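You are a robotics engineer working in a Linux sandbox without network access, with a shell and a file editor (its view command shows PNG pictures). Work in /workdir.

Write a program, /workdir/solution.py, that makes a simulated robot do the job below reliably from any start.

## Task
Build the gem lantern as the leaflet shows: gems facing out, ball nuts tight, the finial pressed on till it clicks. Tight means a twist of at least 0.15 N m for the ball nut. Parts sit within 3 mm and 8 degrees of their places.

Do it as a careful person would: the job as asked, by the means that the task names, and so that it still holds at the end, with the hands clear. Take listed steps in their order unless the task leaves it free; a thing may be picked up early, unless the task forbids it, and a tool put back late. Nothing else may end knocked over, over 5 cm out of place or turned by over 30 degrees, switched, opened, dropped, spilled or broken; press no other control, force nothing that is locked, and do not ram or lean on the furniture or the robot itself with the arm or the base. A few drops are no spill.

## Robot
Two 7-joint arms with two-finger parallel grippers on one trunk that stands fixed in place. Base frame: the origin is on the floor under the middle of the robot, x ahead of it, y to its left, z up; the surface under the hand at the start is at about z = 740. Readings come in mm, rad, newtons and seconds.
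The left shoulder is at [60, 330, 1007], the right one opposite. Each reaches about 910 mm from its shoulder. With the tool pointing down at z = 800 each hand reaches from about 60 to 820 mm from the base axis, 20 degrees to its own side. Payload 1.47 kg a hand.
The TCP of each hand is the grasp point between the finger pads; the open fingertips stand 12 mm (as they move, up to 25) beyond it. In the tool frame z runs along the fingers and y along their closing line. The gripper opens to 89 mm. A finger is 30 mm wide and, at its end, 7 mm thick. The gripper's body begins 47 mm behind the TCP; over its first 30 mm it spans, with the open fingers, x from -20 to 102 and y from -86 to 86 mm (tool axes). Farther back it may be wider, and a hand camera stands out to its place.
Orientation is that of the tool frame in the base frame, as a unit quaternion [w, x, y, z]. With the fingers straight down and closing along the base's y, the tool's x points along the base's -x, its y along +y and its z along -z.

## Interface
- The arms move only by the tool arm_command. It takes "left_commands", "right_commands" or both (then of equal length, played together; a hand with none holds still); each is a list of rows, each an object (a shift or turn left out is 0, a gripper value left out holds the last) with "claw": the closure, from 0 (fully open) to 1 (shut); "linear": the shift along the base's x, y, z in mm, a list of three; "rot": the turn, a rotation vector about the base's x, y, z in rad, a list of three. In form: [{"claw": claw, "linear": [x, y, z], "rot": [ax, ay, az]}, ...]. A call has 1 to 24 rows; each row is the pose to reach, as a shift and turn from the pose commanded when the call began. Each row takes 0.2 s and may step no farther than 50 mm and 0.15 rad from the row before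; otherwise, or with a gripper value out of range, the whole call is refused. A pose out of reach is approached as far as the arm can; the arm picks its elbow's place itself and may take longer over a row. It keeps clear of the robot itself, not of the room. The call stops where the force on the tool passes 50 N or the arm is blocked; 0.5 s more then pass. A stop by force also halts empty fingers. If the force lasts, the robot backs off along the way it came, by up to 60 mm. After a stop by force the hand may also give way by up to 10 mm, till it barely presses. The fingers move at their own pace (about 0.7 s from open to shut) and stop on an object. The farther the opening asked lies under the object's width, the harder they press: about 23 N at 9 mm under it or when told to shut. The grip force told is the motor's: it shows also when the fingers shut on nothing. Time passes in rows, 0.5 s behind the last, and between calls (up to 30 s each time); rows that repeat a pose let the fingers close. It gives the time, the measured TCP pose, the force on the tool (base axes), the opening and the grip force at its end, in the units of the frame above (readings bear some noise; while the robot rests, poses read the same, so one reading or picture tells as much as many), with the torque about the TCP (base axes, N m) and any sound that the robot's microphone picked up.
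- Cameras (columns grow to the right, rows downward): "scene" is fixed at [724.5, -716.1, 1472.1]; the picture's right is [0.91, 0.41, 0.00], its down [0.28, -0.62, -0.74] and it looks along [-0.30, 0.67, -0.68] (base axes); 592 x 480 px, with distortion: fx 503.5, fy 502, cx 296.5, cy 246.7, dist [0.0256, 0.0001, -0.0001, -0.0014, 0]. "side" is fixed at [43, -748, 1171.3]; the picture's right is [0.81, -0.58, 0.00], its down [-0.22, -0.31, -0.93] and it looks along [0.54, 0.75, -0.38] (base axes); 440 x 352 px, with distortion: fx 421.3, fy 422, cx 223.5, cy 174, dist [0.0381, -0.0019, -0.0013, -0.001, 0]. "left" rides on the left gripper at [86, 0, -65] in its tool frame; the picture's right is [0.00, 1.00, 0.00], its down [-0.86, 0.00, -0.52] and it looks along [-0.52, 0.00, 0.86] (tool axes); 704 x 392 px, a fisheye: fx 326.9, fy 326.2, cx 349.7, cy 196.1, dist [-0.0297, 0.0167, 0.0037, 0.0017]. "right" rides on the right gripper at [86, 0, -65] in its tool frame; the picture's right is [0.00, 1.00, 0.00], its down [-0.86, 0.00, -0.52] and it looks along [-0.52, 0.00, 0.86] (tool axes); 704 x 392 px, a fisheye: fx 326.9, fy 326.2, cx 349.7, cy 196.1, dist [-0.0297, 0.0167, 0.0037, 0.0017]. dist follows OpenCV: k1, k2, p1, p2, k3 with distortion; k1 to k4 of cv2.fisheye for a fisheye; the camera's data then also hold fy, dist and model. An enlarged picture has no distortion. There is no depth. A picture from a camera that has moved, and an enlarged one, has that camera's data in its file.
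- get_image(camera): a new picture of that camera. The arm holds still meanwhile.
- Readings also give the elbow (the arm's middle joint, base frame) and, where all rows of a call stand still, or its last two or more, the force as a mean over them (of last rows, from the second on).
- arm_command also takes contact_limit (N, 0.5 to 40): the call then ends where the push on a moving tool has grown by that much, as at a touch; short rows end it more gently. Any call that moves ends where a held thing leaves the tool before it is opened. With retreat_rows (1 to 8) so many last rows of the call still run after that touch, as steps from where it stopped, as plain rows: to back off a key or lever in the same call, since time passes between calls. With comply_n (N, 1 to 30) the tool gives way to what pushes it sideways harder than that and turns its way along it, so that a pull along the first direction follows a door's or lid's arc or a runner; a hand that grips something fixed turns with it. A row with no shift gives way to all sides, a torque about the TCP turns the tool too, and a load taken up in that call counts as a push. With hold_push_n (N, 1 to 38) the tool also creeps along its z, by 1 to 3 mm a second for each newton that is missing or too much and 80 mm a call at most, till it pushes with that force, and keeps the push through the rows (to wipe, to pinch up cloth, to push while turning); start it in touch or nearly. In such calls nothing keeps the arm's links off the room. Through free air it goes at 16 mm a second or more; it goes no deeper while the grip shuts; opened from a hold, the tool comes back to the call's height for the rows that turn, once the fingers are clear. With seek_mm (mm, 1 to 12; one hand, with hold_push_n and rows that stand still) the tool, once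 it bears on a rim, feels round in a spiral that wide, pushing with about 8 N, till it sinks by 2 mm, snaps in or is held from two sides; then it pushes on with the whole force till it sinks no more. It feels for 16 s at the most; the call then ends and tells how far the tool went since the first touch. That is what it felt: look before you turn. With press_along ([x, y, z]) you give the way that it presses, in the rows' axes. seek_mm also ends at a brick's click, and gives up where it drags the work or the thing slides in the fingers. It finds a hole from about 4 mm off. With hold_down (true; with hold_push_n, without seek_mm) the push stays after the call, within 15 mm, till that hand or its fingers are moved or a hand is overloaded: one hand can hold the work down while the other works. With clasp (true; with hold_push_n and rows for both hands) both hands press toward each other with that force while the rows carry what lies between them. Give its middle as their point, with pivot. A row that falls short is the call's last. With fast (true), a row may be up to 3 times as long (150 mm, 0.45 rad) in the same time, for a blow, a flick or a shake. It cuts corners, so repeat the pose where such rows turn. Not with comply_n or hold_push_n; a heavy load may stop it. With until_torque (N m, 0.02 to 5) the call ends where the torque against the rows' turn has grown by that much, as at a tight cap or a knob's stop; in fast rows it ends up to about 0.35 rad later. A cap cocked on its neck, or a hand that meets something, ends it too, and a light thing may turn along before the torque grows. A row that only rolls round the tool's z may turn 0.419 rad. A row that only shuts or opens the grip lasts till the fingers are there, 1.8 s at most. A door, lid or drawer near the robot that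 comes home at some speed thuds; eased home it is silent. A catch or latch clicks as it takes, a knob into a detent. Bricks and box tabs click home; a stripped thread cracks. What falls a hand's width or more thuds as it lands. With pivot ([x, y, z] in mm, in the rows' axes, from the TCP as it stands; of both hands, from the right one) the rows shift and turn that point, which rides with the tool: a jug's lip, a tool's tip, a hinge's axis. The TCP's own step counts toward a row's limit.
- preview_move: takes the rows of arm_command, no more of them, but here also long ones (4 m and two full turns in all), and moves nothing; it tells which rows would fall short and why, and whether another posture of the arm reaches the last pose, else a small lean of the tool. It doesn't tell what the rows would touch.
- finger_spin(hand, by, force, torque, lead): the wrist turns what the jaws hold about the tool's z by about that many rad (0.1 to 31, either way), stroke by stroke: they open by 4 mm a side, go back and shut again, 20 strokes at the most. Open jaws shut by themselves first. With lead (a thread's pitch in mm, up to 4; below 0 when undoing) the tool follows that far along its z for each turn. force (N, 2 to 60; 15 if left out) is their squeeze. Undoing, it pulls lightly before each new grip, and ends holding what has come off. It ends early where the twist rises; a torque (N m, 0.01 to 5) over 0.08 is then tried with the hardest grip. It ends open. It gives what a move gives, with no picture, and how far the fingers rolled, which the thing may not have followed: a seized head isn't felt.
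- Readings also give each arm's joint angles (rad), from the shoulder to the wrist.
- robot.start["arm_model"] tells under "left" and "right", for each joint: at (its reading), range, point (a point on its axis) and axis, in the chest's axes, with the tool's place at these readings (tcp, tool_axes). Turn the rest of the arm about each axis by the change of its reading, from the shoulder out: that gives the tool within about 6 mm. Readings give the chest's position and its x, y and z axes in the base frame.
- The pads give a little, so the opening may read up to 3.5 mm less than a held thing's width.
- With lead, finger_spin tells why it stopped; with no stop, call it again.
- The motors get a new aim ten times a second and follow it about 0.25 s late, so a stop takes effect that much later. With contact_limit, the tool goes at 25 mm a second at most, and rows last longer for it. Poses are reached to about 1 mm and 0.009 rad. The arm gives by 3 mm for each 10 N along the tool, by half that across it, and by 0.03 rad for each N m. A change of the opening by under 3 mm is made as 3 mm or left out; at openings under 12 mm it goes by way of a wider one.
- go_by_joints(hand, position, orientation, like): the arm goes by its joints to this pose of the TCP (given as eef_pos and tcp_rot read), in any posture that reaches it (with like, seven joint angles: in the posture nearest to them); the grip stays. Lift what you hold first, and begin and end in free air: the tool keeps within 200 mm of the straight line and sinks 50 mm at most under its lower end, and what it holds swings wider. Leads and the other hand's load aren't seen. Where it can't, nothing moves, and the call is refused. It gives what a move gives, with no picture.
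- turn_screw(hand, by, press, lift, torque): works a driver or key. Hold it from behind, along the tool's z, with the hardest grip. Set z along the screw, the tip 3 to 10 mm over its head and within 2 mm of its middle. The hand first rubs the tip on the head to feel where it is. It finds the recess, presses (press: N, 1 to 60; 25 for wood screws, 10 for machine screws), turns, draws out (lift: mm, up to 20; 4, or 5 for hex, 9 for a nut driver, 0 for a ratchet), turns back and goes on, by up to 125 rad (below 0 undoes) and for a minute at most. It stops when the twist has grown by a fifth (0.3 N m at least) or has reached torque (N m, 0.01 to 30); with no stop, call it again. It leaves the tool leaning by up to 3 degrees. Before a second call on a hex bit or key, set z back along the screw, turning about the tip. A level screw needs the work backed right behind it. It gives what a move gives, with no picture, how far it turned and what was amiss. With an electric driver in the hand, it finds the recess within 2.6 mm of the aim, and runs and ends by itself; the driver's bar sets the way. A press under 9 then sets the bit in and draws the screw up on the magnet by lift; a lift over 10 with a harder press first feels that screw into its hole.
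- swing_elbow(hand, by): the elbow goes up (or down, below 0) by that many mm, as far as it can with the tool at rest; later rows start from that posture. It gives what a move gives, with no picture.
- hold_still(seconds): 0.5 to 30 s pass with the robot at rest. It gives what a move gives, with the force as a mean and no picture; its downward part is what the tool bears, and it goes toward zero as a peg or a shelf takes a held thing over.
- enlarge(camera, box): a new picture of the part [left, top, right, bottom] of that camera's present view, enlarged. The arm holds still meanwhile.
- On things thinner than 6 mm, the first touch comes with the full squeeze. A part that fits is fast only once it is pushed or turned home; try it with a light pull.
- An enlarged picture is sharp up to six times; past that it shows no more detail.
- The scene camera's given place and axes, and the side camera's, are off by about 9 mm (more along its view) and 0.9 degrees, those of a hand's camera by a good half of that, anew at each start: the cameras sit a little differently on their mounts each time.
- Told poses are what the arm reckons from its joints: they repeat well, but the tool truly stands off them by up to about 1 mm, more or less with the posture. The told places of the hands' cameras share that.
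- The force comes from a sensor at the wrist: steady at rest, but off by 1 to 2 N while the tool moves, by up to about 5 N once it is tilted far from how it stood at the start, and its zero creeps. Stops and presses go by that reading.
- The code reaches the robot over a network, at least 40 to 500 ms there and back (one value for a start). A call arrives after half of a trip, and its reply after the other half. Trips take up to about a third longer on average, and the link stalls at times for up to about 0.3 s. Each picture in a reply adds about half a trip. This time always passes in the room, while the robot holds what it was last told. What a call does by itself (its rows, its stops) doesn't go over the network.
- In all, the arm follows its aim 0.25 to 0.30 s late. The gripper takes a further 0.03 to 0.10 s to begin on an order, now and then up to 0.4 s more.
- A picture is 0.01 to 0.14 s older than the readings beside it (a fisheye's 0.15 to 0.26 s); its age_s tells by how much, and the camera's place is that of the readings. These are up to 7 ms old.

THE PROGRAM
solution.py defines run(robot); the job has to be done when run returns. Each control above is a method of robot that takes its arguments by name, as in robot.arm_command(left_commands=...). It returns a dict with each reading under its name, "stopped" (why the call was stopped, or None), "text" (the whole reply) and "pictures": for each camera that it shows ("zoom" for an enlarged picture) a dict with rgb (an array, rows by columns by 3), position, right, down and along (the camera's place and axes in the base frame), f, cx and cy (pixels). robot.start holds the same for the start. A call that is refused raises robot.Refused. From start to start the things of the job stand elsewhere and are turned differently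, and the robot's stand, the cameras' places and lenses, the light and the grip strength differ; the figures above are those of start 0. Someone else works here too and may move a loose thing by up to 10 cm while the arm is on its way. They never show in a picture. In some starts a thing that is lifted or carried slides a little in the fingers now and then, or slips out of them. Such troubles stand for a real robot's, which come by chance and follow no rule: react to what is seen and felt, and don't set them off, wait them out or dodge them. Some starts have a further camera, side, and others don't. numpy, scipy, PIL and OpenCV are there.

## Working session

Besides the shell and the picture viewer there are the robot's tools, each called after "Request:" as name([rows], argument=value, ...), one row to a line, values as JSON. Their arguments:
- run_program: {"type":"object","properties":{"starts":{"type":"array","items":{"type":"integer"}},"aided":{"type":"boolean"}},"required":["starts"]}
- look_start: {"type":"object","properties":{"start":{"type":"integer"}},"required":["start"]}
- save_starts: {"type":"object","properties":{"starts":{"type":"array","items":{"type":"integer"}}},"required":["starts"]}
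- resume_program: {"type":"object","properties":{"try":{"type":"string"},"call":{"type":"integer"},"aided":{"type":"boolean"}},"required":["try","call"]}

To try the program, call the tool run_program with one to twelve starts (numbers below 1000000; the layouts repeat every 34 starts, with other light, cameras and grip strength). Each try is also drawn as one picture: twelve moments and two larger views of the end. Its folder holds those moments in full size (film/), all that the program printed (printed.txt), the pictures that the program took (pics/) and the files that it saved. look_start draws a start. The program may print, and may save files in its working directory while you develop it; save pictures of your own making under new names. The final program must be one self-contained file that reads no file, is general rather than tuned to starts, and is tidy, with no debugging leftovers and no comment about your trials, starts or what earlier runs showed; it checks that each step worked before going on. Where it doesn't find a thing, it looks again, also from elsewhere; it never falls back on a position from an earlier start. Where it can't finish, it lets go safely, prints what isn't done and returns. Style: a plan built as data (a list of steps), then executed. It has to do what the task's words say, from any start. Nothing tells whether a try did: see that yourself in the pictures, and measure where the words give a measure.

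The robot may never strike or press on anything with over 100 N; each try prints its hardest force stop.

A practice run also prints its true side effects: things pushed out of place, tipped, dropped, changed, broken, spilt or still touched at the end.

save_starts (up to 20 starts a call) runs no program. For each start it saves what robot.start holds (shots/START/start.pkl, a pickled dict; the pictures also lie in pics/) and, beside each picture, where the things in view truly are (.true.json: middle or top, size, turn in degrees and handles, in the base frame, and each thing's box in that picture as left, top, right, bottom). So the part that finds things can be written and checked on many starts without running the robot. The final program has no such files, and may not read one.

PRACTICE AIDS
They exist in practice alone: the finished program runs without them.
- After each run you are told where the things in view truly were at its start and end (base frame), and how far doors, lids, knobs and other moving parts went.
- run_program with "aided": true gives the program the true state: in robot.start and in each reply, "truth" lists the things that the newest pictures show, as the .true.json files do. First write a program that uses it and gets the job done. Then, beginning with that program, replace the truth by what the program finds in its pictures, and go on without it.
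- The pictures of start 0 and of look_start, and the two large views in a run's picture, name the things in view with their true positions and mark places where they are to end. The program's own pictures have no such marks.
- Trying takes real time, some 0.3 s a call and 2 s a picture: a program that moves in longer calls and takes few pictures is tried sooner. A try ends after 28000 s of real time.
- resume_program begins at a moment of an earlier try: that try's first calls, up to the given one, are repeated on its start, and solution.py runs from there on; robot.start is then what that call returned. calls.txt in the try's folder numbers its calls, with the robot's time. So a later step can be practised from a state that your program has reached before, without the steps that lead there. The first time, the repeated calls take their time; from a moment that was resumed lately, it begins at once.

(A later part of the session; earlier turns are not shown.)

```bash
cd /workdir && ls && wc -l src/*.py solution.py && cat mk.sh && tail -80 solution.py
```

```text
calls.py
dbg.py
fake.py
jj.py
mk.sh
mont.py
nt.sh
pics
replay.py
res.py
runs
shots
solution.py
sp.py
src
st.py
start0
tmp
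tr.py
   311 src/a_geom.py
   107 src/b_parts.py
   230 src/c_hand.py
   227 src/d_scene.py
    58 src/devlib.py
    37 src/e1.py
    32 src/e2.py
    24 src/e3.py
    22 src/e4.py
    10 src/e5.py
    14 src/e6.py
    12 src/e7.py
    12 src/e8.py
   160 src/e_grasp.py
   460 src/f_build.py
    47 src/g_plan.py
    14 src/y_note.py
    43 src/z_rec.py
  1640 solution.py
  3460 total
#!/bin/bash
cd /workdir; cat src/{a_geom,b_parts,c_hand,d_scene,e_grasp,f_build,g_plan,y_note,z_rec}.py > solution.py; python3 -c "compile(open('solution.py').read(),'s','exec')"
    def __init__(s,robot):
        s._r=robot; s.start=robot.start; s.Refused=robot.Refused; s.log=[('start',{},s._strip(robot.start))]
    def _strip(s,r):
        r=dict(r); r['pictures']={c:{k:(v if k!='rgb' else v.shape) for k,v in p.items()} for c,p in (r.get('pictures') or {}).items()}; return r
    def __getattr__(s,name):
        def f(**kw):
            try: r=getattr(s._r,name)(**kw)
            except s._r.Refused as e: s.log.append((name,kw,str(e))); raise
            s.log.append((name,kw,s._strip(r))); return r
        return f
def _state(b):
    T=b.scene.things; g=lambda q:q and (b.hands.index(q.hand),T.index(q.thing),q.in_hand.copy(),q.width)
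    return dict(things=[(t.kind.name,t.frame.copy(),T.index(t.on) if t.on else None,t.lost,t.hue) for t in T],bare=np.packbits(b.scene.bare),
        hands=[(h.mount.copy(),h.table.copy(),g(h.grasp)) for h in b.hands],parallax=b.parallax.copy(),latest=g(b.latest))
def _restore(b,st):
    T=b.scene.things; g=lambda q:q and Grasp(b.hands[q[0]],T[q[1]],q[2],q[3])
    for t,(n,f,on,lost,hue) in zip(T,st['things']): t.frame=f.copy(); t.on=None if on is None else T[on]; t.lost=lost; t.hue=hue
    b.scene.bare=np.unpackbits(st['bare'])[:b.scene.bare.size].reshape(b.scene.bare.shape)
    for h,(m,tb,q) in zip(b.hands,st['hands']): h.mount=m; h.table[:]=tb; h.calibrated=True; h.grasp=g(q)
    b.parallax=st['parallax']; b.latest=g(st.get('latest'))
_run=run; _carry=carry_out; _STEPS=[]; _RESUME=None; _FIRST=0
def carry_out(builder,action,arguments):
    _STEPS.append((len(builder.hands[0].robot.log)-1,_state(builder),_FIRST+len(_STEPS))); note('STEP',_STEPS[-1][2],_STEPS[-1][0],action.__name__,round(_time.process_time()))
    return _carry(builder,action,arguments)
def run(robot):
    global _FIRST
    r=_Rec(robot)
    if _RESUME:
        _FIRST,last,start,st=_pickle.loads(_zlib.decompress(_b64.b64decode(_RESUME)))
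        r.start={**start,**robot.start,'pictures':{c:dict(p,rgb=np.zeros(p['rgb'],np.uint8)) for c,p in start['pictures'].items()}}
        r.log[0]=('start',{},r._strip(r.start))
        PLAN[:]=PLAN[_FIRST:last]; init=Builder.__init__
        def again(b,robot): init(b,robot); _restore(b,st)
        Builder.__init__=again
    try: _run(r)
    except Exception: note('CRASH',_tb.format_exc()); raise
    finally:
        _pickle.dump(r.log,open('rec.pkl','wb')); _pickle.dump(_STEPS,open('steps.pkl','wb'))
        if 'NOTE' in globals(): open('notes.txt','w').write('\n'.join(NOTE)+'\n')

def resting(shape, tilt, roll=0):
    frame = turn(y=tilt) @ turn(z=roll) @ shift(*-shape.middle)
    return shift(z=-apply(frame, shape.corners)[:, 2].min()) @ frame
def exp(b):
    L,R=b.hands; sc=b.scene
    pane=[t for t in sc.things if t.kind is PANE and t.lost][0]
    pane.frame=shift(490,192,740)@turn(z=168)@resting(PANE.shape,90,90); pane.lost=False; pane.on=None
    def over(dz,op): return tool_frame(pane.middle*[1,1,0]+[0,0,743+fingertip(op)+dz],heading(pane.frame[:3,2])+90)
    L.open_to(68)
    b.travel(L,over(70,68)); b.locate(L,pane,10)
    for push,step in ((3,(-5,-15)),(8,(-5,-15))):
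        L.move(over(10,68)); L.feel(over(-6,68),3,1); note('touch',(L.pose-over(0,68))[:3,3],L.force)
        L.command([{'linear':[0,0,-push]}]*2); note('push',L.force)
        r=L.command([{'linear':[step[0]*k/8,step[1]*k/8,0]} for k in range(1,9)]); note('slid',L.force,(L.pose-over(0,68))[:3,3])
        L.command([{'linear':[0,0,20]}]); 
        L.move(over(70,68)); pane.frame=shift(step[0]/2,step[1]/2,0)@pane.frame; b.locate(L,pane,14)
    L.open_to(88.8)
    point=apply(pane.frame,[0,0,60]); pitch=45
    level=turn(z=heading(pane.frame[:3,2]))
    sine=cosine=0.7071; aside=14*sine; 
    aside=13.0
    depth=((point[2]-TABLE+1.0)-sine*(15.25-aside))/cosine
    tool=shift(*point)@level@turn(y=pitch)@DOWN@shift(aside,0,depth-fingertip(76.6))
    if not 35<L.winding(tool)<325:
        tool=shift(*point)@level@turn(z=180)@turn(y=-pitch)@DOWN@shift(-aside,0,depth-fingertip(76.6))
    note('tool',tool[:3,3],tool[:3,2],L.winding(tool),L.reach_left(tool),crowding(Room(sc.cover(pane)),shift(z=2)@tool,(77,88)))
    ih=inverse(tool)@pane.frame
    L.move(shift(z=70)@tool); b.locate(L,pane,4); tool=pane.frame@inverse(ih); tool[2,3]=(shift(*point)@level@turn(y=pitch)@DOWN@shift(aside,0,depth-fingertip(76.6)))[2,3]
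    L.move(shift(z=12)@tool); note('met',L.feel(tool,4,1),(L.pose-tool)[:3,3],L.force)
    L.open_to(66); note('pinch',L.opening,L.force,L.readings['left_grasp_force'])
    L.move(shift(z=60)@tool,step=15); note('lift',L.opening,L.force)
    robot=L.robot; robot.enlarge(camera='side',box=[0,0,440,352])
    up=shift(*(pane.middle+[0,0,130]))@turn(z=-90)@shift(z=-47.5)
    if (up@inverse(ih))[0,2]<0: up=up@turn(z=180)
    L.move(shift(z=130)@tool,up@inverse(ih)); note('up',L.opening,L.pose[:3,2]); L.settle()
    v=L.look(apply(L.pose@ih,PANE.shape.corners)); note('v'); debug([Sighting(v,PANE.shape,lambda x:L.pose@ih)],None)
    R.move(tool_frame(pane.middle+[-80,-300,300],260,-28)); R.settle(); v=R.look(apply(L.pose@ih,PANE.shape.corners)); note('v'); debug([Sighting(v,PANE.shape,lambda x:L.pose@ih)],None)
PLAN[25]=('exp',exp,()); TRIES=1

_RESUME=b'eJztnQt8E1W+xyePPni2KIqCmqDy0IXSB0ILyAyCROlSQVdcRbYNbUpaSlrTVMozaRHKIwpIfMCqoKy6cNldVnFZFJkBVrisAgVBL6LryOMKF6EREQKkyZ3HmWRmMsnkMY2K5/fRNjPzP+f7P//z+s90WhzaF2b1VCG0+hbeXNh9jquvM63WVl1TYypzFTm1NlO9zfX7D9QIYhuiz87Kbl9lKrcVm0zlxTXVtUP0Ewfm5mTl99PnFORmDaS+ZecOzsqZxBrZSmuKrdVUsYlUuX565ksO+JTNGdH/VVtLTQIr6gtXR7X1qbpwF6dYKyg3rcXTK8ps5iH6/PysAu6CsbaGqzfgdGV1hcWmN1qmVJlqmRoHDaZc7p+dlZebw3zPHVTQT5+blZOfyxxmF+TQDucOpg9zswYV5AOuqWpy9XSqhry8LKpA3qCCLNowLzuHbrq1YopZEKC8fPpy/5yB+WyEcgZnFXBmohDR0OzcYJQ4s/BBAtWEiRJ7VSpM3BVRnNjTokDlZA28hwtUPvM9Pz+fDlR2wUAQt3uYQNHhowI1cHAwDCBS1Oigr+UVDGZClVswMIsKZqnZVGvTU2GqsFVUW4Lu0ybZ2YPpFrAmxnrGkYk5gSDRUaKb2I8pJAxaP9GAmzTJ5VTZXAYEyNmRP4Zdk1x9DdjMJz+htNeAmTuCD8s6ltMyAWvQU4w1V1HwA+rmPoybPPbg9+u8JmcnwfAOU477YHJ24A13WePrQoe/y4BNKFhJaZUzUzwHeE3vEjITGBh6crnZulH/kQE/tGTkCw2pvQz4gcGFu95uec2AqWxbK+dePmrAN9MnXn3HgF544pYN6Tl9DEQKZXrnVwNMTt68YOOJ/ZBHy4BN78I4ZcBcvwPx7CSYIaz5LCNrRUx2gvAv3c9UEDCXjD9ewkY7GP9gjDoLp45sTDvyp5Ks9fUSU4vXBV1C5hevD64LnWVsJ1waycST6oTWH/5x/+sfG/Dv6MjffsCAIcS86ywvPWvAm3/csfTJvhepTqBbfvVbA6H51x/fPP6IhxpCvDnHhvWxAhDW+gNcLwwFYe0snHzCBqNbVgL7pfWgwbyZSNsy/nJBx+8edOzMLSP7B+PDXObOhnZO5ElkMjnTaypKbXVWikXvRym1pSaLifmYHnDYeaOlblrNjKzi0mqrKWtaXZWtwmi1Gme4nB2LrabSakutzVpXanOtcDlTGEuXM81SxpqscBUi810jVZNdTa6HXX0LVYWa+S5ztjOlzDajxkQXUZfnuxYtZK9qnKphrqKiojF+SsyXQsTmmrxo5E2r6Cj9uARjYjq0gWCO//gy5qIuO1OY7nCZB5hzaZp5IJ81jCqd5e/ZerHuFEpu6/xK3hsnUC4QTGltWfV0S4TCS0+c1x2s/hoUPoYX3/Vx5u73T+As2lhVbZkSofSc5ncf/3HLF7j1csbpzX/7Gs337ChbX3KKLa0qp0bynEKmUU51aT11ZF3IDl116QzqyPIZM5WpINFHcwYyU5byuKJWqrkpLLNv/5G3nDk2aBXKfu/O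fcd3v//PZ1PdE3BB81OmVZeZqlzOVKuxrMJIfUgxTjEV17oM6LuX9h25sek3To11ymTXWFI1dpy6UNPkquPiLRwl4UPAwp7GmG+OyWzfnV4WZd95131/cOzkGuC0G2UbMRqNqu/0I74v/WTSGfTK3MqtthVmdM2ijd+cfoFEo+u7gPXF1OKXf2tCQW1M35knGDCbBfQO03N1R7l+pPvKPA8cMT1nK2WPwvWcliXqW/bsvO8vFa/hB6uL0/bdvBzd8Jf/KX76IQtKH43/YiIq6LG08opas2mGiddle9jVxFw2dqFqLAG6S0tvGVH3FtOkizZsLz3WbjGzM67T8ih7iw3Vo4He4gIfVW8NP3Vkw5Unz4DxOgQfzdQWbW/ddbbTtuyVJDq6V516VfpUFNT2M+6tTxjtFfVWbUWZeAWW6a1dU9m5tcbJ9tqL0fbW4frTvXPSz+Gvdnnzw+3dPhMuDHK95dwytd3lNZvx9fT8zGxGn3lt7/r9h89FuS52XLGucfyDh8F0/g6f+OnW411vPRDorZn/Ytc6tremuvmrookAR0xvzWR3XNlVsbXpwtHPG9aiHy3Nmd6/ZzHODVV2gRkX7ar4zxV0lnaF6rQS1dh/qphOq3O2M1qnFbNlqK4zP0/3n9poAymf84bfvlycRmUbyxp2HB/up1I+9K72H4w6SaV81stN6JUdVMqnLum3rGEnlW1MXLLhqY7vUimf608H38GPmqhupFIXE5cLEOnVo5bftXCZAQMfmD2eQHIn+Lff8DWVv8w4fGLtvD6m8Lb4+n3nMoa9S9Hb3b9VtdYyIJLtlaaK7/qdMFFnv3A8WD6rOIwt5WUNnWVxXmJFINXAbGskUhKZy0RfLiuqHwqy26dKeKWDOW8H8MHKv/w0lwlX3Qw+1GyM/nLwBqUduGwaxpyhGqk11lcEsrLQvAp38xqBHr/Q5N1yx1oDelrbUI2YvxQlbftXTR238fxsA74H5P/4uSeXHygaupe9fOSz/AWPj/nRgJ7tfbr+UOsFA/5e04qvXrr4G7Zfzqy53G7qFqcB/YI2u/C9AT14eP/6va89w5Y+Wq8Z/eWkMgP63beav20+nWlAJ34x/uZ9aWz/4RjI5nFwlp8RptZWUSsQ08pFrExODXVTIL59ux6EfmAeSHTb2aqrq4r5eSseyFuHgAyVI7NuDBHnrQIvUc5L7mwwvqY6czk9z86y2Tx257v3/u05an5dqNVqVuFUNs+si+V0Nv/qg+Mb11PZ/IVd/3tk21hqfo27ft3d2Y9S2fxH29HmZrPJ3PLznllmj3hOEZHnVJjLD9SyHUbMnAHG9VMT2BtF9g5mNBsyov5Tbk6pGDv28vQNbL8T5iowAGp6sP0ezeVZZeDy5Hmg8rIbWbapUqVCkLAzCuXPKLxl94y33uuQYUC3dTrb1/mtVthCfO0T86kp8jI1Dp7q+M4Lp48Z0HNjVUOeX5vCXv6Gmlv3/Pn31Hzc9EbeK51xagp+N4GaNPvY0fbtyT23dj3+ITVv299bs/bz9gb805RHenfbvo0tffz8dZ/X3kQNxtP0jXj3NQZ8JD2Oco3Ceyx8DDfSA2O1sj3bQm42VXZkj/lhWQDGay82JTBVdg5GJTiLpmz/8M0ur5CiZnNng3eJwAdZz+rq6uiNKtVmrrBMYWZtX2dalclYXmWSzHsKtQtc5gLhLZv5XqkbNsddN9w88V9XWtD9fRvP5P72jcDuWlv43Lq39y3EmtnzKGfHXa/84B+DBg8qwxBJuVk7fVOY60E7ehcvWlRko5rXjsqjbHqrsXRquDZV3ktFm3K6+1+1Z9ffdgj/bkiH+9aXnAs4/UTzW39cktKAgfMoZ8ddX2jog620z1TWaaPFFJXT71+xLfadfh3f3XX1hatXWgJOzb9uzIAXRzmw/2bPo5wdd/3gqg67VtxuDXHKz6glHqc1tuoaOXd9o0blrlWfRSs63VFyXH004M7o1eUW/4i5mJk9j3J23PWs4Yf8qz/vTigYY+1kY61Jzt8RX575eMgfjqC931/8xJWSs/ise87v/8uh1ILmeWixfcE87A72PIoBu4qC9+qcC7MKBowoNXf6zSQMeXTbm3f2/vK9GuL+nNLJQwo4P0aZ+xfM7habv2XV02T9FcSDp4aT7Tt+1X4WJq6f+9S48Ppu72bUKRnfVHN1VZnJGm2E+4AIN4giDCKPjgZ200CEs0GEpx2+fe5Dz//nHskIvx2dx4Va4HKp0VJWJRvkxZaC9c9vOI0+suEx9yc3H8cbRS4/zJ5HlwK7KtGgqGNcvXvLkeIpr9QfGSR0+eMYXS6vsNC3KDIu39Waka1ZvGDrqfTRo+asOYWPGXd340nLCfzWPqtXL2ppwD7qc+kSdveSYYXgPLBDdyzdN/SlxeCW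C3EH5mvak13zer+1fBhzUBXbMmGpC7u9yA3joZ33FF83ulGEC9rt/fHiV4PGTCfCucF8i2kYVzZSHsXp7bHueQuL/m9OWG/zr/zeeNXNBfen9vbU13/4r43DG8N6e+rvm24s3lb7M/F2rL2xZHrZ4rDenhmxuq4WLVbQW6eWziTkRm4vsIyBZQ13gLWhXYf5ZdmPzsdGgmWMs6sEa8Of84b+9SabEeOWsekrP/Z/QB69h/ODWRuaYlobKlfLh/dO4MZ9wF1u9X3h1Pav7hj+DDZK5O5U4O47nS2z208d+1O5O0Lk7ovey4/v29yA3R/G3c49xtlOT3ss2e72EkV3HnC3ve5D8ot9jdhoUXbBbRQLPjTsGdNsCrj7dOLuUqOXSiljTXe4+O5/duKrvxvZiIH4o5wdN3oXnNy8ffXOEoxYZ5jx/CsrEt2MKWcrLFNddJS3ykeZS23/W5QCq/emdKvXNmC7w6TAS60/jNJky6TA46J0Wr2IfoeD2oijdLq3aGjMAZF2nf+qx+UrjRgXYW7Ec4ll7vKRj2/u8khgaNRLDY3oI135MeVOlC67yNveKBnfgv69tnjBmdx/o93HPDth0ujleJeuA/L33TQXaxiufmPdg//Gl46bXP/AoBb087qv57pcm/ADUyddsdhLAy7tGb+x26Np76G6XYt3jjsR463GwsqdjMcmOn+3Sgzosada5zO3qXU5/J8szpb6yeJ9p1rD0LSRnYGCgvpFSuWADCgoKCgoKCgoKCgoKCgoKKgwykwCI/saYUC1gdQ/tQNQUFBQUD8zpf/UDkBBQUEpp2QkuzChhoKCgoKCgoKCgoKCgoKCgoKCgoKCgoKCgvrZKvWndgAKCqptpP+pHYCCgoKCgoKCgoKCgoKCgoKCgoKCgoKCgoKCgoKCgvr1Suf3IahfWg1XxWeIuBjh6o9Bsgx7EhiJI2j55BgeXdszEE2bM3wKBEyO4QnT8V/HwPDKMNxhBrBOWYZUdb4MBRkkgkhV546F4ZFhEAiSJlGMkDqpMEPyZHwMu9+BSE0Qb0yzRq4d0gx3TAy3PEMVWoqQOOlB42PYwzDEJ5laJOwSYHgR0QrjUJ7hFjOQiAxSvj9Cu9fR9gwf20SFGNLzw8NnuFEhY3Uog4iDwfiFcgcaAcMrsZDJMQiJtcQhYNDrcpDhllhk4mCw25ouwFDxGY44GGTo2u4RMSgD1tofZiFzxM5g3eLOkrRZgEHGw5DYBxEBgxcI5locDE/Ifg52Ti7uAoZHcpbIMbwheYk7AoMIs4JGZoTmV6BSjfCQYdAjLg6G3yEOcASGl21NbAw/WCvEDNQd8Nchy4icJkqmoQTdBgUZdgkGSfe3O1AXnxG6IMfK8Ok4RgY9SHkMlWIMDztc3cz8EzBSIjIip6JCe1LDMahbUYy7RpulAQZzgCrAYGd+DAwyBgah4jECddFmGREZROwMbwSGAxEvofPklquIDF00DB8ie/csYJA8ho+ry8cxNH5CguFFUJmhK2S4NVytDCODx7CDlItARFuaB0FlhpXk/JBg6LhYfekLYegi3xmIGFxaA/ojTcRIoavM8DsEDC+ii5zthrltlmBwGxaJILzEREUzMsh4GA7mkRPYQJho6zLINMBIDaZKXuYRgk4hBqqhdzIfO6V5DKo4ghLxMAiK4eU2VZbhoGv2snt9cN+kl02HPU5Ghv+CkMGMphDGbmAeB4OknCbF7ZBicC7FxVBtxxCwgXgEDPpInJjExeAGfJBhZ3raa5dkkIkw7DwGXbFHQYaHfxEwNP7LNMPbpozhHo4hTn4SYgQDZ3eo/K3hGHGtV2Cx1gRr8NOM7z12dvUK41I8jAw+Y47PU0IzHKGFYto/OIGNDeUxiIduqddz7bBLmsfDAMOHZBlzXqt/imL4pQrFw/DzQgUYZP5/PHa3XTL5iasdfl6oGIaKWu6fy+62TEmGg7oywi9kaDORbDt7STFGN/DZDRgLMpFMu1QSFyeD4FcEGLNZawlGXGOXYQSueFgGtXE57CJ8IgxSsPAR1IzfTldeY5dI4hJgdAse+SgGHSK/W5oR11rCuxlkDzX+Bqqi7GN2dpgpxBDu2U20+x2GI3ZR8pMYI/RRUJovjU5DFGN4Qu6VCMST1nrVz04XESOu/YNigJqDDLubtZZIfuJjeEEtjkBzHJy1cgzQHY2BqBCISk/Q1p6EGSR77AOn1YHaiJ70swa7ZBJHxsTwiY61GHdMIMcfwBRheEXHwaWJUC3buUdt90slWLExPKKUA8nmPSjr2Lc7YIisiJgYbmFpH7JRDz5uR/RdmD5XmuFFvudGL9nBMe8+OlYSCVZsDFIYaa/qZW5R+SbDZ7zVwTGEpWJjEEJGqyYwF0hzds2xIdIMR0wMh5DB+zEImX772+p0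OnCJMkQz2K1FuM2CRMzPswkJXQpNpB3CFdWt1XPBIlXYMrVWCQahExySCMZNOBJBHEgz6g9NsHbKvphhp8aKLxAhUoDwk53XcBWSSE81+5Fm8F1B5BlUOW+gp38QMdrRFWawjI6IJMPL/WwkEkMXsoIEQ5eOpYNgUbGiAkczCCHDQz8fiKy5lJvusG/LLMukUjcEMLp5Agzebu9BbkuIQXRlbGiv/0N/SJdgeBNkOG5nbDL83HqB+oUJliZxRuAxO81AeQwwjXzM86tbomGE7XPuj6rYuX1IxGCfXw2TY0QcV0iNg6s6yOAnWMzzq9myDIeONz/EjBKMaYkO9EeNmLGT+v+qXNqO2AmqXJjXPHzcvzClE7dDsHTKpaII6g7TBibcD+gxUDURYIQkWPKM8AiqMJHJGQXboTRDizgypdqhEpolxkjnjIKMkARLLhWVY6iYKWIXM4R3WYkwqMJaBNRIIpz7ijN20Dshx2AjFJJgkYkwSESt5hjBd30UZ4wI7ugChl0pRjNCJwohtzSKMvYhLESGQSTYDgcm3Q5+sYQYdJx6hjIcSjIaEBVB74SiZVlRBoLUM/+0seiZA83QiY7jZfgQ6tagvXQ7lGMAidpBKM0I3h2EZcghZBlqJOTRHs2wK8RgFtj0UAYpGs0JM1SSDMGZhBkSNqRw2ZV7uhuRwezTmaE2buFgTojB7G96ROK1JkGhxBm0xOcl9pN4GSR9HQtleITzRTYVlWVItMNrV54R9g3O5DFk08RIjBMgbZd56TkhhjcJDD+GtD2DZE1kXnSXTUUjMo4lgQFmsMwvHvz8GaBDdJEZZGIMdxIYHnmThBn+KEwSZhAyJvLrYZQMe/jrDgUY0q9VxsrQRWQwHSJzOWFGyO9PxMNAIzO8kbcoRRiSvzOjNEPylXmFGZF/h0kZhi8JDD8ZaYtSiCH16x5KMyL+rqJSjEi6VhiOa6QdkPFLZOiuEQaaEMMBGb86BpkERnQNSZARFQUygOQRv4x2XCuxukYY8k93ISOZjGiemEBG8hjyT5Ahg5P8091fKyP03XqFGZL2pHKMQFW6NmLw7cUMQgFGs8heaYbU3qAoI8zmI/0nQuJhkGHtxQxH3Izw9tcKQ/wEM25GhGRDzIgCEQ1DmwQG+zJZAgydPMPBP2gbhloQK00EywTawbzz07YM8M5oG7cjGQx+h4h+chTVDyFjbUdbMTBep7cRA0PCM6JJE6NgqIQFFGD40sSMOxVneDSh/cGfg0ow3BKMruEZ0aSJoTmZBEMge+IM5je9ksGItGInvx1kXAyNTDvQxBlkEhhSYzdRBipieNNiagcRD4P9M68RCuhiZ4hjxfyYOVKslGD4k9CO2BiONmFkQEacjGgQsTPSICM+RlTpbuwMzbXIiO7dwV8tQ6UQozVaRlTpbqR26JPAcCSBwUgbUkJ5Rqj4dlGlu5EYWJsypJcIvbLtcIQaZnIf7ArGKl1sqg9lkMq2IzkMJHkMNMkMAjIiMnRJZkSyk2FcSgLjchIYV8OU1YtLRIUIs+5G8i9DGYY3CYzPksCI2Jc8RnTpbhyMNIUYkUokg0ELbeNYxa5rmhFlnBNiRDm3IAMyfpWM1Ulg/AJjBQUFBQUFBQUFBQUFBQUFBQUFBQUFBQUFBQUFBQUFBQUFBQUFBQUFBQUFBaW4XDbX5Bd2gT9w40wxGy1lta5Jrr7mAebcQmS+yzywyfWwq2+hqlBbqF3gqrxXhSCLRjreKR21bKW/BT376p+WpE2djZ//ATM8dHg2Puu5mpcKe7aiax+cdejfU2ejLRcyGvdSdp9ef3pr88au6C5T3iM7zi7HRy/ptee5Q7PRRTOPvZyP6/FxFfXpn1B2nx+YOWJxpysy/6KyG6XdDnVRTR0UONXlA12LFrLnNOZ7i4qKxtCvNzNfChGq4KKR6Y6M27aVPNZnG11PUZNLprXTit7qf4ny7sy+u1/89FwPtLB7+TObt03BM+uKn16+SY19u/Hk9QuIHvjBLjvP+ik7rGXcTQ/nD0Bxw5Sl6SPV2OBv9d0+2jYF3ZT7zsrW/gPwKXum96Tr+2b8psFZd/TC4m5t5Y+Mg+lka942Pdqfa47JmV5jtBqrqoz1Ek3TzOcadpPmg9SHdmDn0YaJs3b1cF5CZ6/p8cSD49IIuh5napXRZqq1UWWQwq4yEQKe4tnls29Yt3vzsJQnu+b1fuv1rVwbnrjYT7970+ZhXIsCjWP+SJQHT2Pth53aWvL66x9UbmHfSG/B09e9Vz3gz49EFaHCVJurzubK+n/5tMJS'
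```

```bash
cd /workdir && cat src/a_geom.py src/b_parts.py
```

```text
"""Builds the gem lantern with two arms, by fitting models of its parts to pictures."""
import functools
import itertools
from dataclasses import dataclass, field

import cv2
import numpy as np
from scipy import ndimage
from scipy.spatial import ConvexHull, cKDTree
from scipy.spatial.transform import Rotation


# ---------------------------------------------------------------- frames (mm, degrees)

def shift(x=0.0, y=0.0, z=0.0):
    frame = np.eye(4)
    frame[:3, 3] = x, y, z
    return frame


def turn(x=0.0, y=0.0, z=0.0):
    frame = np.eye(4)
    frame[:3, :3] = cv2.Rodrigues(np.radians([float(x), float(y), float(z)]))[0]
    return frame


def nudge(v):
    return shift(*v[:3]) @ turn(*v[3:6])


def inverse(frame):
    return np.linalg.inv(frame)


def apply(frame, points):
    return np.asarray(points, float) @ frame[:3, :3].T + frame[:3, 3]


def wrap(angle, period=360.0):
    return (angle + period / 2) % period - period / 2


def heading(v):
    return float(np.degrees(np.arctan2(v[1], v[0])))


def unit(degrees):
    return np.array([np.cos(np.radians(degrees)), np.sin(np.radians(degrees)), 0.0])


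def norm(v):
    return np.linalg.norm(v, axis=-1)


def lean(frame):
    """The angle between a frame's z and the vertical."""
    return float(np.degrees(np.arccos(np.clip(frame[2, 2], -1, 1))))


# ---------------------------------------------------------------- shapes

class Convex:
    """A convex solid: its planes, and its edges with the two faces that meet at each."""

    def __init__(self, points, creases=True):
        points = np.asarray(points, float)
        hull = ConvexHull(points)
        self.corners = points[hull.vertices]
        self.planes = np.unique(np.round(hull.equations, 5), axis=0)
        ends, faces = [], []
        for i, neighbours in enumerate(hull.neighbors):
            for k, j in enumerate(neighbours):
                if j > i and hull.equations[i, :3] @ hull.equations[j, :3] < 0.99999:
                    ends.append(points[np.delete(hull.simplices[i], k)])
                    faces.append(hull.equations[[i, j]])
        self.ends, self.faces = np.array(ends), np.array(faces)
        self.sharp = creases & (np.sum(self.faces[:, 0, :3] * self.faces[:, 1, :3], 1) < 0.5)

    def edges(self, eye):
        front = self.faces[..., :3] @ eye + self.faces[..., 3] > 0
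        return self.ends[(front[:, 0] != front[:, 1]) | (front[:, 0] & self.sharp)]

    def hides(self, points, eye, grow):
        height = points @ self.planes[:, :3].T + self.planes[:, 3] - grow
        slope = (eye - points) @ self.planes[:, :3].T
        at = -height / np.where(np.abs(slope) < 1e-9, 1e-9, slope)
        enter = np.where(slope < 0, at, 0).max(1)
        return np.maximum(enter, 0) < np.where(slope >= 0, at, 1).min(1)


class Shape:
    """Convex solids, with wires for further lines on them such as the rims of holes."""

    def __init__(self, solids, wires=()):
        self.solids = list(solids)
        self.wires = [np.stack([w, np.roll(w, 1, 0)], 1) for w in wires]
        self.corners = np.vstack([s.corners for s in self.solids])
        self.middle = (self.corners.min(0) + self.corners.max(0)) / 2
        self.radius = norm(self.corners - self.middle).max()

    def hides(self, points, eye, grow=-0.05):
        hidden = np.zeros(len(points), bool)
        rays = points - eye
        near = norm(np.cross(rays, self.middle - eye)) < (self.radius + 1) * norm(rays)
        if near.any():
            hidden[near] = np.any([solid.hides(points[near], eye, grow) for solid in self.solids], 0)
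        return hidden

    def outline(self, eye, count=400):
        """Evenly spread points on the lines that show from the eye, and the lines' directions."""
        ends = np.vstack([s.edges(eye) for s in self.solids] + self.wires)
        length = norm(ends[:, 1] - ends[:, 0])
        total = np.cumsum(length)
        at = (np.arange(count) + 0.5) * total[-1] / count
        k = np.searchsorted(total, at)
        along = (ends[k, 1] - ends[k, 0]) / length[k, None]
        points = ends[k, 1] - along * (total[k] - at)[:, None]
        shown = ~self.hides(points, eye)
        return points[shown], along[shown]

    def skin(self):
        """Points all over the solids' surfaces."""
        points = []
        for solid in self.solids:
            axes = [np.linspace(a, b, int((b - a) / 6) + 2) for a, b in zip(solid.corners.min(0), solid.corners.max(0))]
            grid = np.stack(np.meshgrid(*axes), -1).reshape(-1, 3)
            depth = (grid @ solid.planes[:, :3].T + solid.planes[:, 3]).max(1)
            points += [grid[(depth > -5) & (depth < 0.01)], solid.corners]
            points += [np.linspace(a, b, int(norm(b - a) / 5) + 2) for a, b in solid.ends if norm(b - a) > 8]
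        return np.vstack(points)


def circle(radius, z, x=0.0, y=0.0, sides=24, phase=0.0):
    a = np.radians(phase + np.arange(sides) * 360 / sides)
    return np.column_stack([x + radius * np.cos(a), y + radius * np.sin(a), np.full(sides, z, float)])


def square(half, z, x=0.0, y=0.0):
    return circle(half * 2 ** 0.5, z, x, y, 4, 45)


def block(xs, ys, zs, creases=True):
    return Convex(list(itertools.product(xs, ys, zs)), creases)


def lathe(profile, x=0.0, y=0.0, sides=24, phase=0.0, creases=True):
    return Convex(np.vstack([circle(r, z, x, y, sides, phase) for r, z in profile]), creases)


# ---------------------------------------------------------------- pictures

class View:
    """A picture without distortion, and the frame of its camera."""

    def __init__(self, picture, frame, table):
        self.rgb = np.ascontiguousarray(picture["rgb"])
        self.f, self.centre = picture["f"], np.array([picture["cx"], picture["cy"]]) - 0.5
        self.frame = frame
        self.size = np.array(self.rgb.shape[1::-1])
        logs = np.log(cv2.GaussianBlur(self.rgb.astype(np.float32), (0, 0), 1) + 6)
        self.chroma = logs[..., [0, 2]] - logs[..., [1]]
        self.table = table
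        self.cover = []
        self.tensors = {}

    def pixels(self, points):
        """Where points, given in the camera's frame, lie in the picture."""
        return self.centre + self.f * points[..., :2] / np.maximum(points[..., 2:], 1e-3)

    def project(self, points):
        return self.pixels(apply(inverse(self.frame), points))

    def inside(self, pixels, margin=0.0):
        return np.all((pixels >= margin) & (pixels <= self.size - 1 - margin), -1)

    def hues(self, points):
        """The colours at a grid of points, against the table's; not a number outside the picture."""
        at = self.project(points).astype(np.float32)
        return cv2.remap(self.chroma, at[..., 0], at[..., 1], cv2.INTER_LINEAR, borderValue=[np.nan] * 2) - self.table

    def shows(self, points, cover=()):
        shown = self.inside(self.project(points), 5)
        for shape, frame in [*self.cover, *cover]:
            shown &= ~shape.hides(apply(inverse(frame), points), apply(inverse(frame), self.frame[:3, 3]))
        return shown

    def contrast(self, pixels, normals, blur, shade):
        """The step of colour across the normals; shade weighs the step of brightness."""
        if (blur, shade) not in self.tensors:
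            smooth = cv2.GaussianBlur(self.rgb.astype(np.float32), (0, 0), blur) + 6
            level = cv2.GaussianBlur(smooth, (0, 0), 2 * blur + 2)
            slopes = []
            for dx, dy in ((1, 0), (0, 1)):
                slope = cv2.Sobel(smooth, cv2.CV_32F, dx, dy, scale=(blur + 1) * 2.5 / 8) / level
                slopes.append(slope - (1 - shade) * slope.mean(2, keepdims=True))
            gx, gy = slopes
            self.tensors[blur, shade] = np.dstack([(gx * gx).sum(2), (gx * gy).sum(2), (gy * gy).sum(2)])
        at = pixels.astype(np.float32)
        t = cv2.remap(self.tensors[blur, shade], at[..., 0], at[..., 1], cv2.INTER_LINEAR)
        nx, ny = normals[..., 0], normals[..., 1]
        across = t[..., 0] * nx * nx + 2 * t[..., 1] * nx * ny + t[..., 2] * ny * ny
        along = t[..., 0] + t[..., 2] - across
        return np.sqrt(np.maximum(across - 2 * along, 0))


@dataclass
class Sighting:
    """A shape in a view. Parameters give its frame (place) and, if it is fitted too, the camera's."""
    view: View
    shape: Shape
    place: callable
    cover: list = field(default_factory=list)
    camera: callable = None
    shade: float = 0.25
    count: int = 400

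    def to_camera(self, x):
        return inverse(self.camera(x) if self.camera else self.view.frame) @ self.place(x)

    def sample(self, x):
        """The outline's points that nothing covers, their pixels, normals and pixels per mm."""
        frame = self.to_camera(x)
        eye = inverse(frame)[:3, 3]
        points, along = self.shape.outline(eye, self.count)
        for shape, where in self.view.cover + self.cover:
            into = inverse(where) @ self.place(x)
            shown = ~shape.hides(apply(into, points), apply(into, eye), 0.8)
            points, along = points[shown], along[shown]
        seen = apply(frame, points)
        pixels = self.view.pixels(seen)
        tangent = self.view.pixels(apply(frame, points + 0.1 * along)) - pixels
        scale = self.view.f / np.maximum(seen[:, 2], 1)
        keep = self.view.inside(pixels, 5) & (norm(tangent) > 0.015 * scale)
        normals = np.column_stack([tangent[:, 1], -tangent[:, 0]])[keep] / norm(tangent[keep])[:, None]
        return points[keep], pixels[keep], normals, scale[keep]

    def strength(self, x):
        """The typical step of colour along the outline."""
        _, pixels, normals, _ = self.sample(x)
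        line = pixels[:, None] + np.arange(-2, 3)[:, None] * normals[:, None]
        return np.median(self.view.contrast(line, normals[:, None], 1.2, self.shade).max(1)) if len(line) else 0.0

    def slopes(self, x, points, which):
        """How the points' pixels move with some of the parameters."""
        here = self.view.pixels(apply(self.to_camera(x), points))
        return np.stack([(self.view.pixels(apply(self.to_camera(x + step), points)) - here) / 0.01
                         for step in 0.01 * np.eye(len(x))[which]], -1)


def search(sightings, x, *ranges):
    """The parameters that put most of the outlines on steps of colour, on a grid around x.

    Each range is (parameter, span, step); the first two have to be shifts.
    """
    which = [k for k, _, _ in ranges]
    axes = [np.arange(-round(span / step), round(span / step) + 1) * step for _, span, step in ranges]
    near, units = np.array(list(itertools.product(*axes[:2]))), np.eye(len(x))[which]
    best = (-1.0, x)
    for rest in itertools.product(*axes[2:]):
        centre = x + np.array(rest) @ units[2:]
        score, count = np.zeros(len(near)), 1
        for sighting in sightings:
            points, pixels, normals, scale = (a[::2] for a in sighting.sample(centre))
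            if len(points):
                shifted = pixels + np.einsum("pij,hj->hpi", sighting.slopes(centre, points, which[:2]), near)
                blur = float(np.clip(round(0.5 * ranges[0][2] * scale.mean()), 1, 6))
                step = sighting.view.contrast(shifted, normals, blur, sighting.shade)
                score += (step / (step + 0.12)).sum(1)
                count += len(points)
        if score.max() / count > best[0]:
            best = (score.max() / count, centre + near[score.argmax()] @ units[:2])
    return best[1]


def fit(sightings, x, spread, reaches=(1.6, 1.0, 0.6, 0.4, 0.4)):
    """Draws the outlines onto the nearest steps of colour; also tells the share that found one.

    spread tells how far each parameter may be off; 0 holds it fixed.
    """
    x, spread = np.array(x, float), np.array(spread, float)
    prior, share, free = x.copy(), 0.0, np.nonzero(spread)[0]
    for reach in reaches:
        normal = np.diag(spread[free] ** -2)
        pull = normal @ (prior - x)[free]
        met, count = 0, 0
        for sighting in sightings:
            points, pixels, normals, scale = sighting.sample(x)
            if not len(points):
                continue
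            width = max(reach * scale.mean(), 2.0)
            offsets = np.linspace(-1.5, 1.5, 2 * int(2 * width) + 3) * width
            line = pixels[:, None] + offsets[:, None] * normals[:, None]
            step = sighting.view.contrast(line, normals[:, None], 1.2, sighting.shade)
            left, mid, right = step[:, :-2], step[:, 1:-1], step[:, 2:]
            worth = (mid > left) * (mid >= right) * mid / (mid + 0.15) * np.exp(-0.5 * (offsets[1:-1] / width) ** 2)
            k = worth.argmax(1)
            a, b, c = (m[np.arange(len(k)), k] for m in (left, mid, right))
            miss = offsets[k + 1] + (offsets[1] - offsets[0]) * 0.5 * (c - a) / np.maximum(2 * b - a - c, 1e-6)
            found = (worth.max(1) > 0) & (b > 0.035)
            miss = np.where(found, miss, 0)
            weight = found * b / (b + 0.1) / (1 + (2 * miss / width) ** 2) / (0.5 * scale) ** 2
            rows = np.einsum("pi,pij->pj", normals, sighting.slopes(x, points, free))
            normal += rows.T @ (rows * weight[:, None])
            pull += rows.T @ (weight * miss)
            met += np.sum(found & (np.abs(miss) < np.maximum(0.45 * scale, 1.2)))
            count += len(points)
        x[free] += np.linalg.solve(normal, pull)
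        share = met / max(count, 30)
    return x, share



# ---------------------------------------------------------------- parts

TABLE = 740.0
RODS = [(44, 44), (-44, 44), (-44, -44), (44, -44)]
HUES = {"table": (0, 0), "white": (0.2, 0.07), "gold": (0.35, -0.58), "wood": (0.34, -0.17),
        "pink": (0.8, 0.48), "teal": (-0.35, 0.12)}


@dataclass(eq=False)
class Kind:
    """A sort of part. Its frame stands at the middle of its foot."""
    name: str
    shape: Shape
    hues: tuple
    period: float = 0.0             # the turn about its z that makes it look the same; 0 if round
    rests: tuple = (np.eye(4),)     # how it may stand or lie on the table
    shade: float = 0.25


@dataclass(eq=False)
class Thing:
    kind: Kind
    frame: np.ndarray
    on: "Thing" = None              # the rack or the base that carries it
    lost: bool = False              # then the frame is only where it was last
    hue: str = None

    @property
    def known(self):
        return not self.lost and (self.on is None or self.on.known)

    @property
    def middle(self):
        return apply(self.frame, self.kind.shape.middle)

    @property
    def corners(self):
        return apply(self.frame, self.kind.shape.corners)


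def lying(height, middle):
    return shift(z=height) @ turn(y=90) @ shift(z=-middle)


def post_shape():
    levels = ((0, 2, 9), (98.1, 2, 9), (100, 3.2, 8.2))
    bars = [Convex([(a * u, b * v, z) for z, *sides in levels for u in sides for v in sides])
            for a in (-1, 1) for b in (-1, 1)]
    return Shape([*bars, lathe([(5, 0), (5, 100)], sides=12)], [circle(3.2, 100, sides=12)])


def pane_shape():
    """The gems stand on the pane's +y face."""
    gem = apply(turn(x=-90), np.vstack([circle(5.1, 1.5, sides=8), circle(3, 4.5, sides=8)]))
    gems = [Convex(gem + [11.3 * i, 0, 47.5 + 12.3 * k], creases=False)
            for i in range(-2, 3) for k in range(-2, 3) if abs(i) + abs(k) <= 2]
    return Shape([block([-38.3, 38.3], [-1.5, 1.5], [0, 95]), *gems])


BASE = Kind("base", Shape(
    [block([-61, 61], [-61, 61], [2.5, 18])]
    + [lathe([(2.3, 18), (2.3, 127.4), (1.5, 128.3)], x, y, 12, creases=False) for x, y in RODS],
    [square(9.5, 18, x, y) for x, y in RODS] + [circle(23.4, 23), circle(25.7, 23)]), ("white",), 90, shade=0.5)
TOP = Kind("top", Shape(
    [block([-57, 57], [-57, 57], [0, 5]), lathe([(28.1, 5), (28.1, 19)])],
    [circle(3.3, 5, x, y, 12) for x, y in RODS] + [circle(23.9, 19)]), ("white",), 90, shade=0.5)
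HOLDER = Kind("holder", Shape([lathe([(22, 0), (22, 32)])], [circle(19.3, 32)]), ("gold",))
CANDLE = Kind("candle", Shape(
    [lathe([(18, 0), (18, 56), (16, 58)]), lathe([(2, 58), (4.5, 65), (0.7, 77)], sides=12)]), ("white",), shade=0.5)
POST = Kind("post", post_shape(), ("white",), 90, shade=0.8)
PANE = Kind("pane", pane_shape(), ("pink", "teal"), 360)
GEMS = Shape(PANE.shape.solids[1:])
NUT = Kind("nut", Shape(
    [lathe([(7.3, 0), (7.3, 4)], sides=12),
     lathe([(7.3, 4), (11.5, 7.5), (11.5, 18), (8.3, 22.5), (3, 25)], sides=12)]), ("gold",), 30)
DOME = Kind("dome", Shape(
    [lathe([(23.3, 0), (23.3, 6)]), lathe([(27, 6), (28, 14.5), (26, 22.5), (20, 29), (11, 33.5), (3, 35)]),
     lathe([(2.5, 35), (2.5, 42), (1.8, 43)], sides=12)]), ("gold",))
FINIAL = Kind("finial", Shape(
    [lathe([(7.3, 0), (7.3, 9)], sides=8, phase=22.5),
     lathe([(7.3, 9), (10.3, 13), (10.3, 22), (0.7, 37)], sides=8, phase=22.5)]), ("pink",), 45, (lying(9.5, 17),))
POST_RACK = Kind("post rack", Shape([block([-30, 30], [-100, 100], [0, 12])]), ("wood",), 180)
PANE_RACK = Kind("pane rack", Shape([block([-45.5, 45.5], [-91.2, 91.2], [0, 18])]), ("wood", "pink", "teal"), 180)
LEAFLET = Kind("leaflet", Shape([Convex([(x + 0.577 * z, y, z + 5.6) for x in (0, 2) for y in (-210, 210)
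                                         for z in (0, 264)])]), ("white",), 360, shade=0.5)
RACKED = {POST_RACK: (POST, [shift(0, y, 12) for y in (-78, -26, 26, 78)]),
          PANE_RACK: (PANE, [shift(0, y, 6) for y in (-72, -24, 24, 72)])}
STOCK = [LEAFLET, POST_RACK, PANE_RACK, TOP, BASE, DOME, HOLDER, CANDLE, FINIAL, NUT, NUT, NUT, NUT]


@dataclass
class Grip:
    """Where the pads take a part, how far down the fingers may reach, and the way they close."""
    height: float
    floor: float
    width: float
    ways: tuple = tuple(range(0, 360, 15))
    off_middle: float = 0.0


SQUARELY = (0, 90, 180, 270)
GRIPS = {BASE: [Grip(21.5, 19.5, 51.4, SQUARELY)], TOP: [Grip(13, 6.5, 56.2)], HOLDER: [Grip(19, 8, 44)],
         CANDLE: [Grip(43, 31.5, 36)], POST: [Grip(74, 62, 18, SQUARELY)],
         PANE: [Grip(66, 54, 6, (90, 270), 1.5)], NUT: [Grip(13, 3, 22.4)], DOME: [Grip(15, 8, 56)],
         FINIAL: [Grip(17.5, 9, 19, tuple(range(0, 360, 45)))]}
```

Request:
resume_program(try="026_start136", call=564)

```text
start 136: the program ran to its end; ended at 987 s after 38 calls; force stops 0; side effects: ln pane is still touched; picture: runs/027_start136/film.png
truly, at the start (base frame, mm): lantern base middle [682.0, 92.0, 804.0], turned -114.0 degrees; grooved post middle [472.0, 397.0, 802.0], turned -72.0 degrees; gem pane middle [446.0, 285.0, 793.0], turned -88.0 degrees; grooved post middle [521.0, 414.0, 802.0], turned -72.0 degrees; gem pane middle [494.0, 287.0, 793.0], turned -88.0 degrees; grooved post middle [570.0, 430.0, 802.0], turned -72.0 degrees; gem pane middle [590.0, 290.0, 793.0], turned -88.0 degrees; grooved post middle [619.0, 446.0, 802.0], turned -72.0 degrees; gem pane middle [542.0, 288.0, 793.0], turned -88.0 degrees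; votive holder middle [676.0, -75.0, 756.0], turned 73.0 degrees; votive candle middle [779.0, -281.0, 779.0], turned 120.0 degrees; lantern top middle [484.0, -8.0, 749.0], turned -155.0 degrees; lantern dome middle [435.0, -337.0, 762.0], turned -138.0 degrees; ball nut middle [586.0, -316.0, 752.0], turned -24.0 degrees; ball nut middle [586.0, -374.0, 752.0], turned -92.0 degrees; ball nut middle [844.0, -129.0, 752.0], turned 117.0 degrees
truly, at the end (base frame, mm): lantern base middle [624.0, 115.0, 804.0], turned -114.0 degrees; grooved post middle [601.0, 173.0, 804.0], turned -20.0 degrees; gem pane middle [485.0, 165.0, 871.0], turned 90.0 degrees; grooved post middle [566.0, 92.0, 804.0], turned -23.0 degrees; gem pane middle [607.0, 73.0, 805.0], turned -23.0 degrees; grooved post middle [647.0, 57.0, 804.0], turned -24.0 degrees; gem pane middle [583.0, 132.0, 805.0], turned -114.0 degrees; grooved post middle [682.0, 137.0, 804.0], turned -23.0 degrees; gem pane middle [542.0, 288.0, 793.0], turned -88.0 degrees; votive holder middle [625.0, 115.0, 774.0], turned 140.0 degrees; votive candle middle [625.0, 114.0, 801.0], turned 157.0 degrees; lantern top middle [484.0, -8.0, 749.0], turned -155.0 degrees; lantern dome middle [435.0, -337.0, 762.0], turned -138.0 degrees; ball nut middle [586.0, -316.0, 752.0], turned -24.0 degrees; ball nut middle [586.0, -374.0, 752.0], turned -92.0 degrees; ball nut middle [844.0, -129.0, 752.0], turned 117.0 degrees
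The lantern is built.
```

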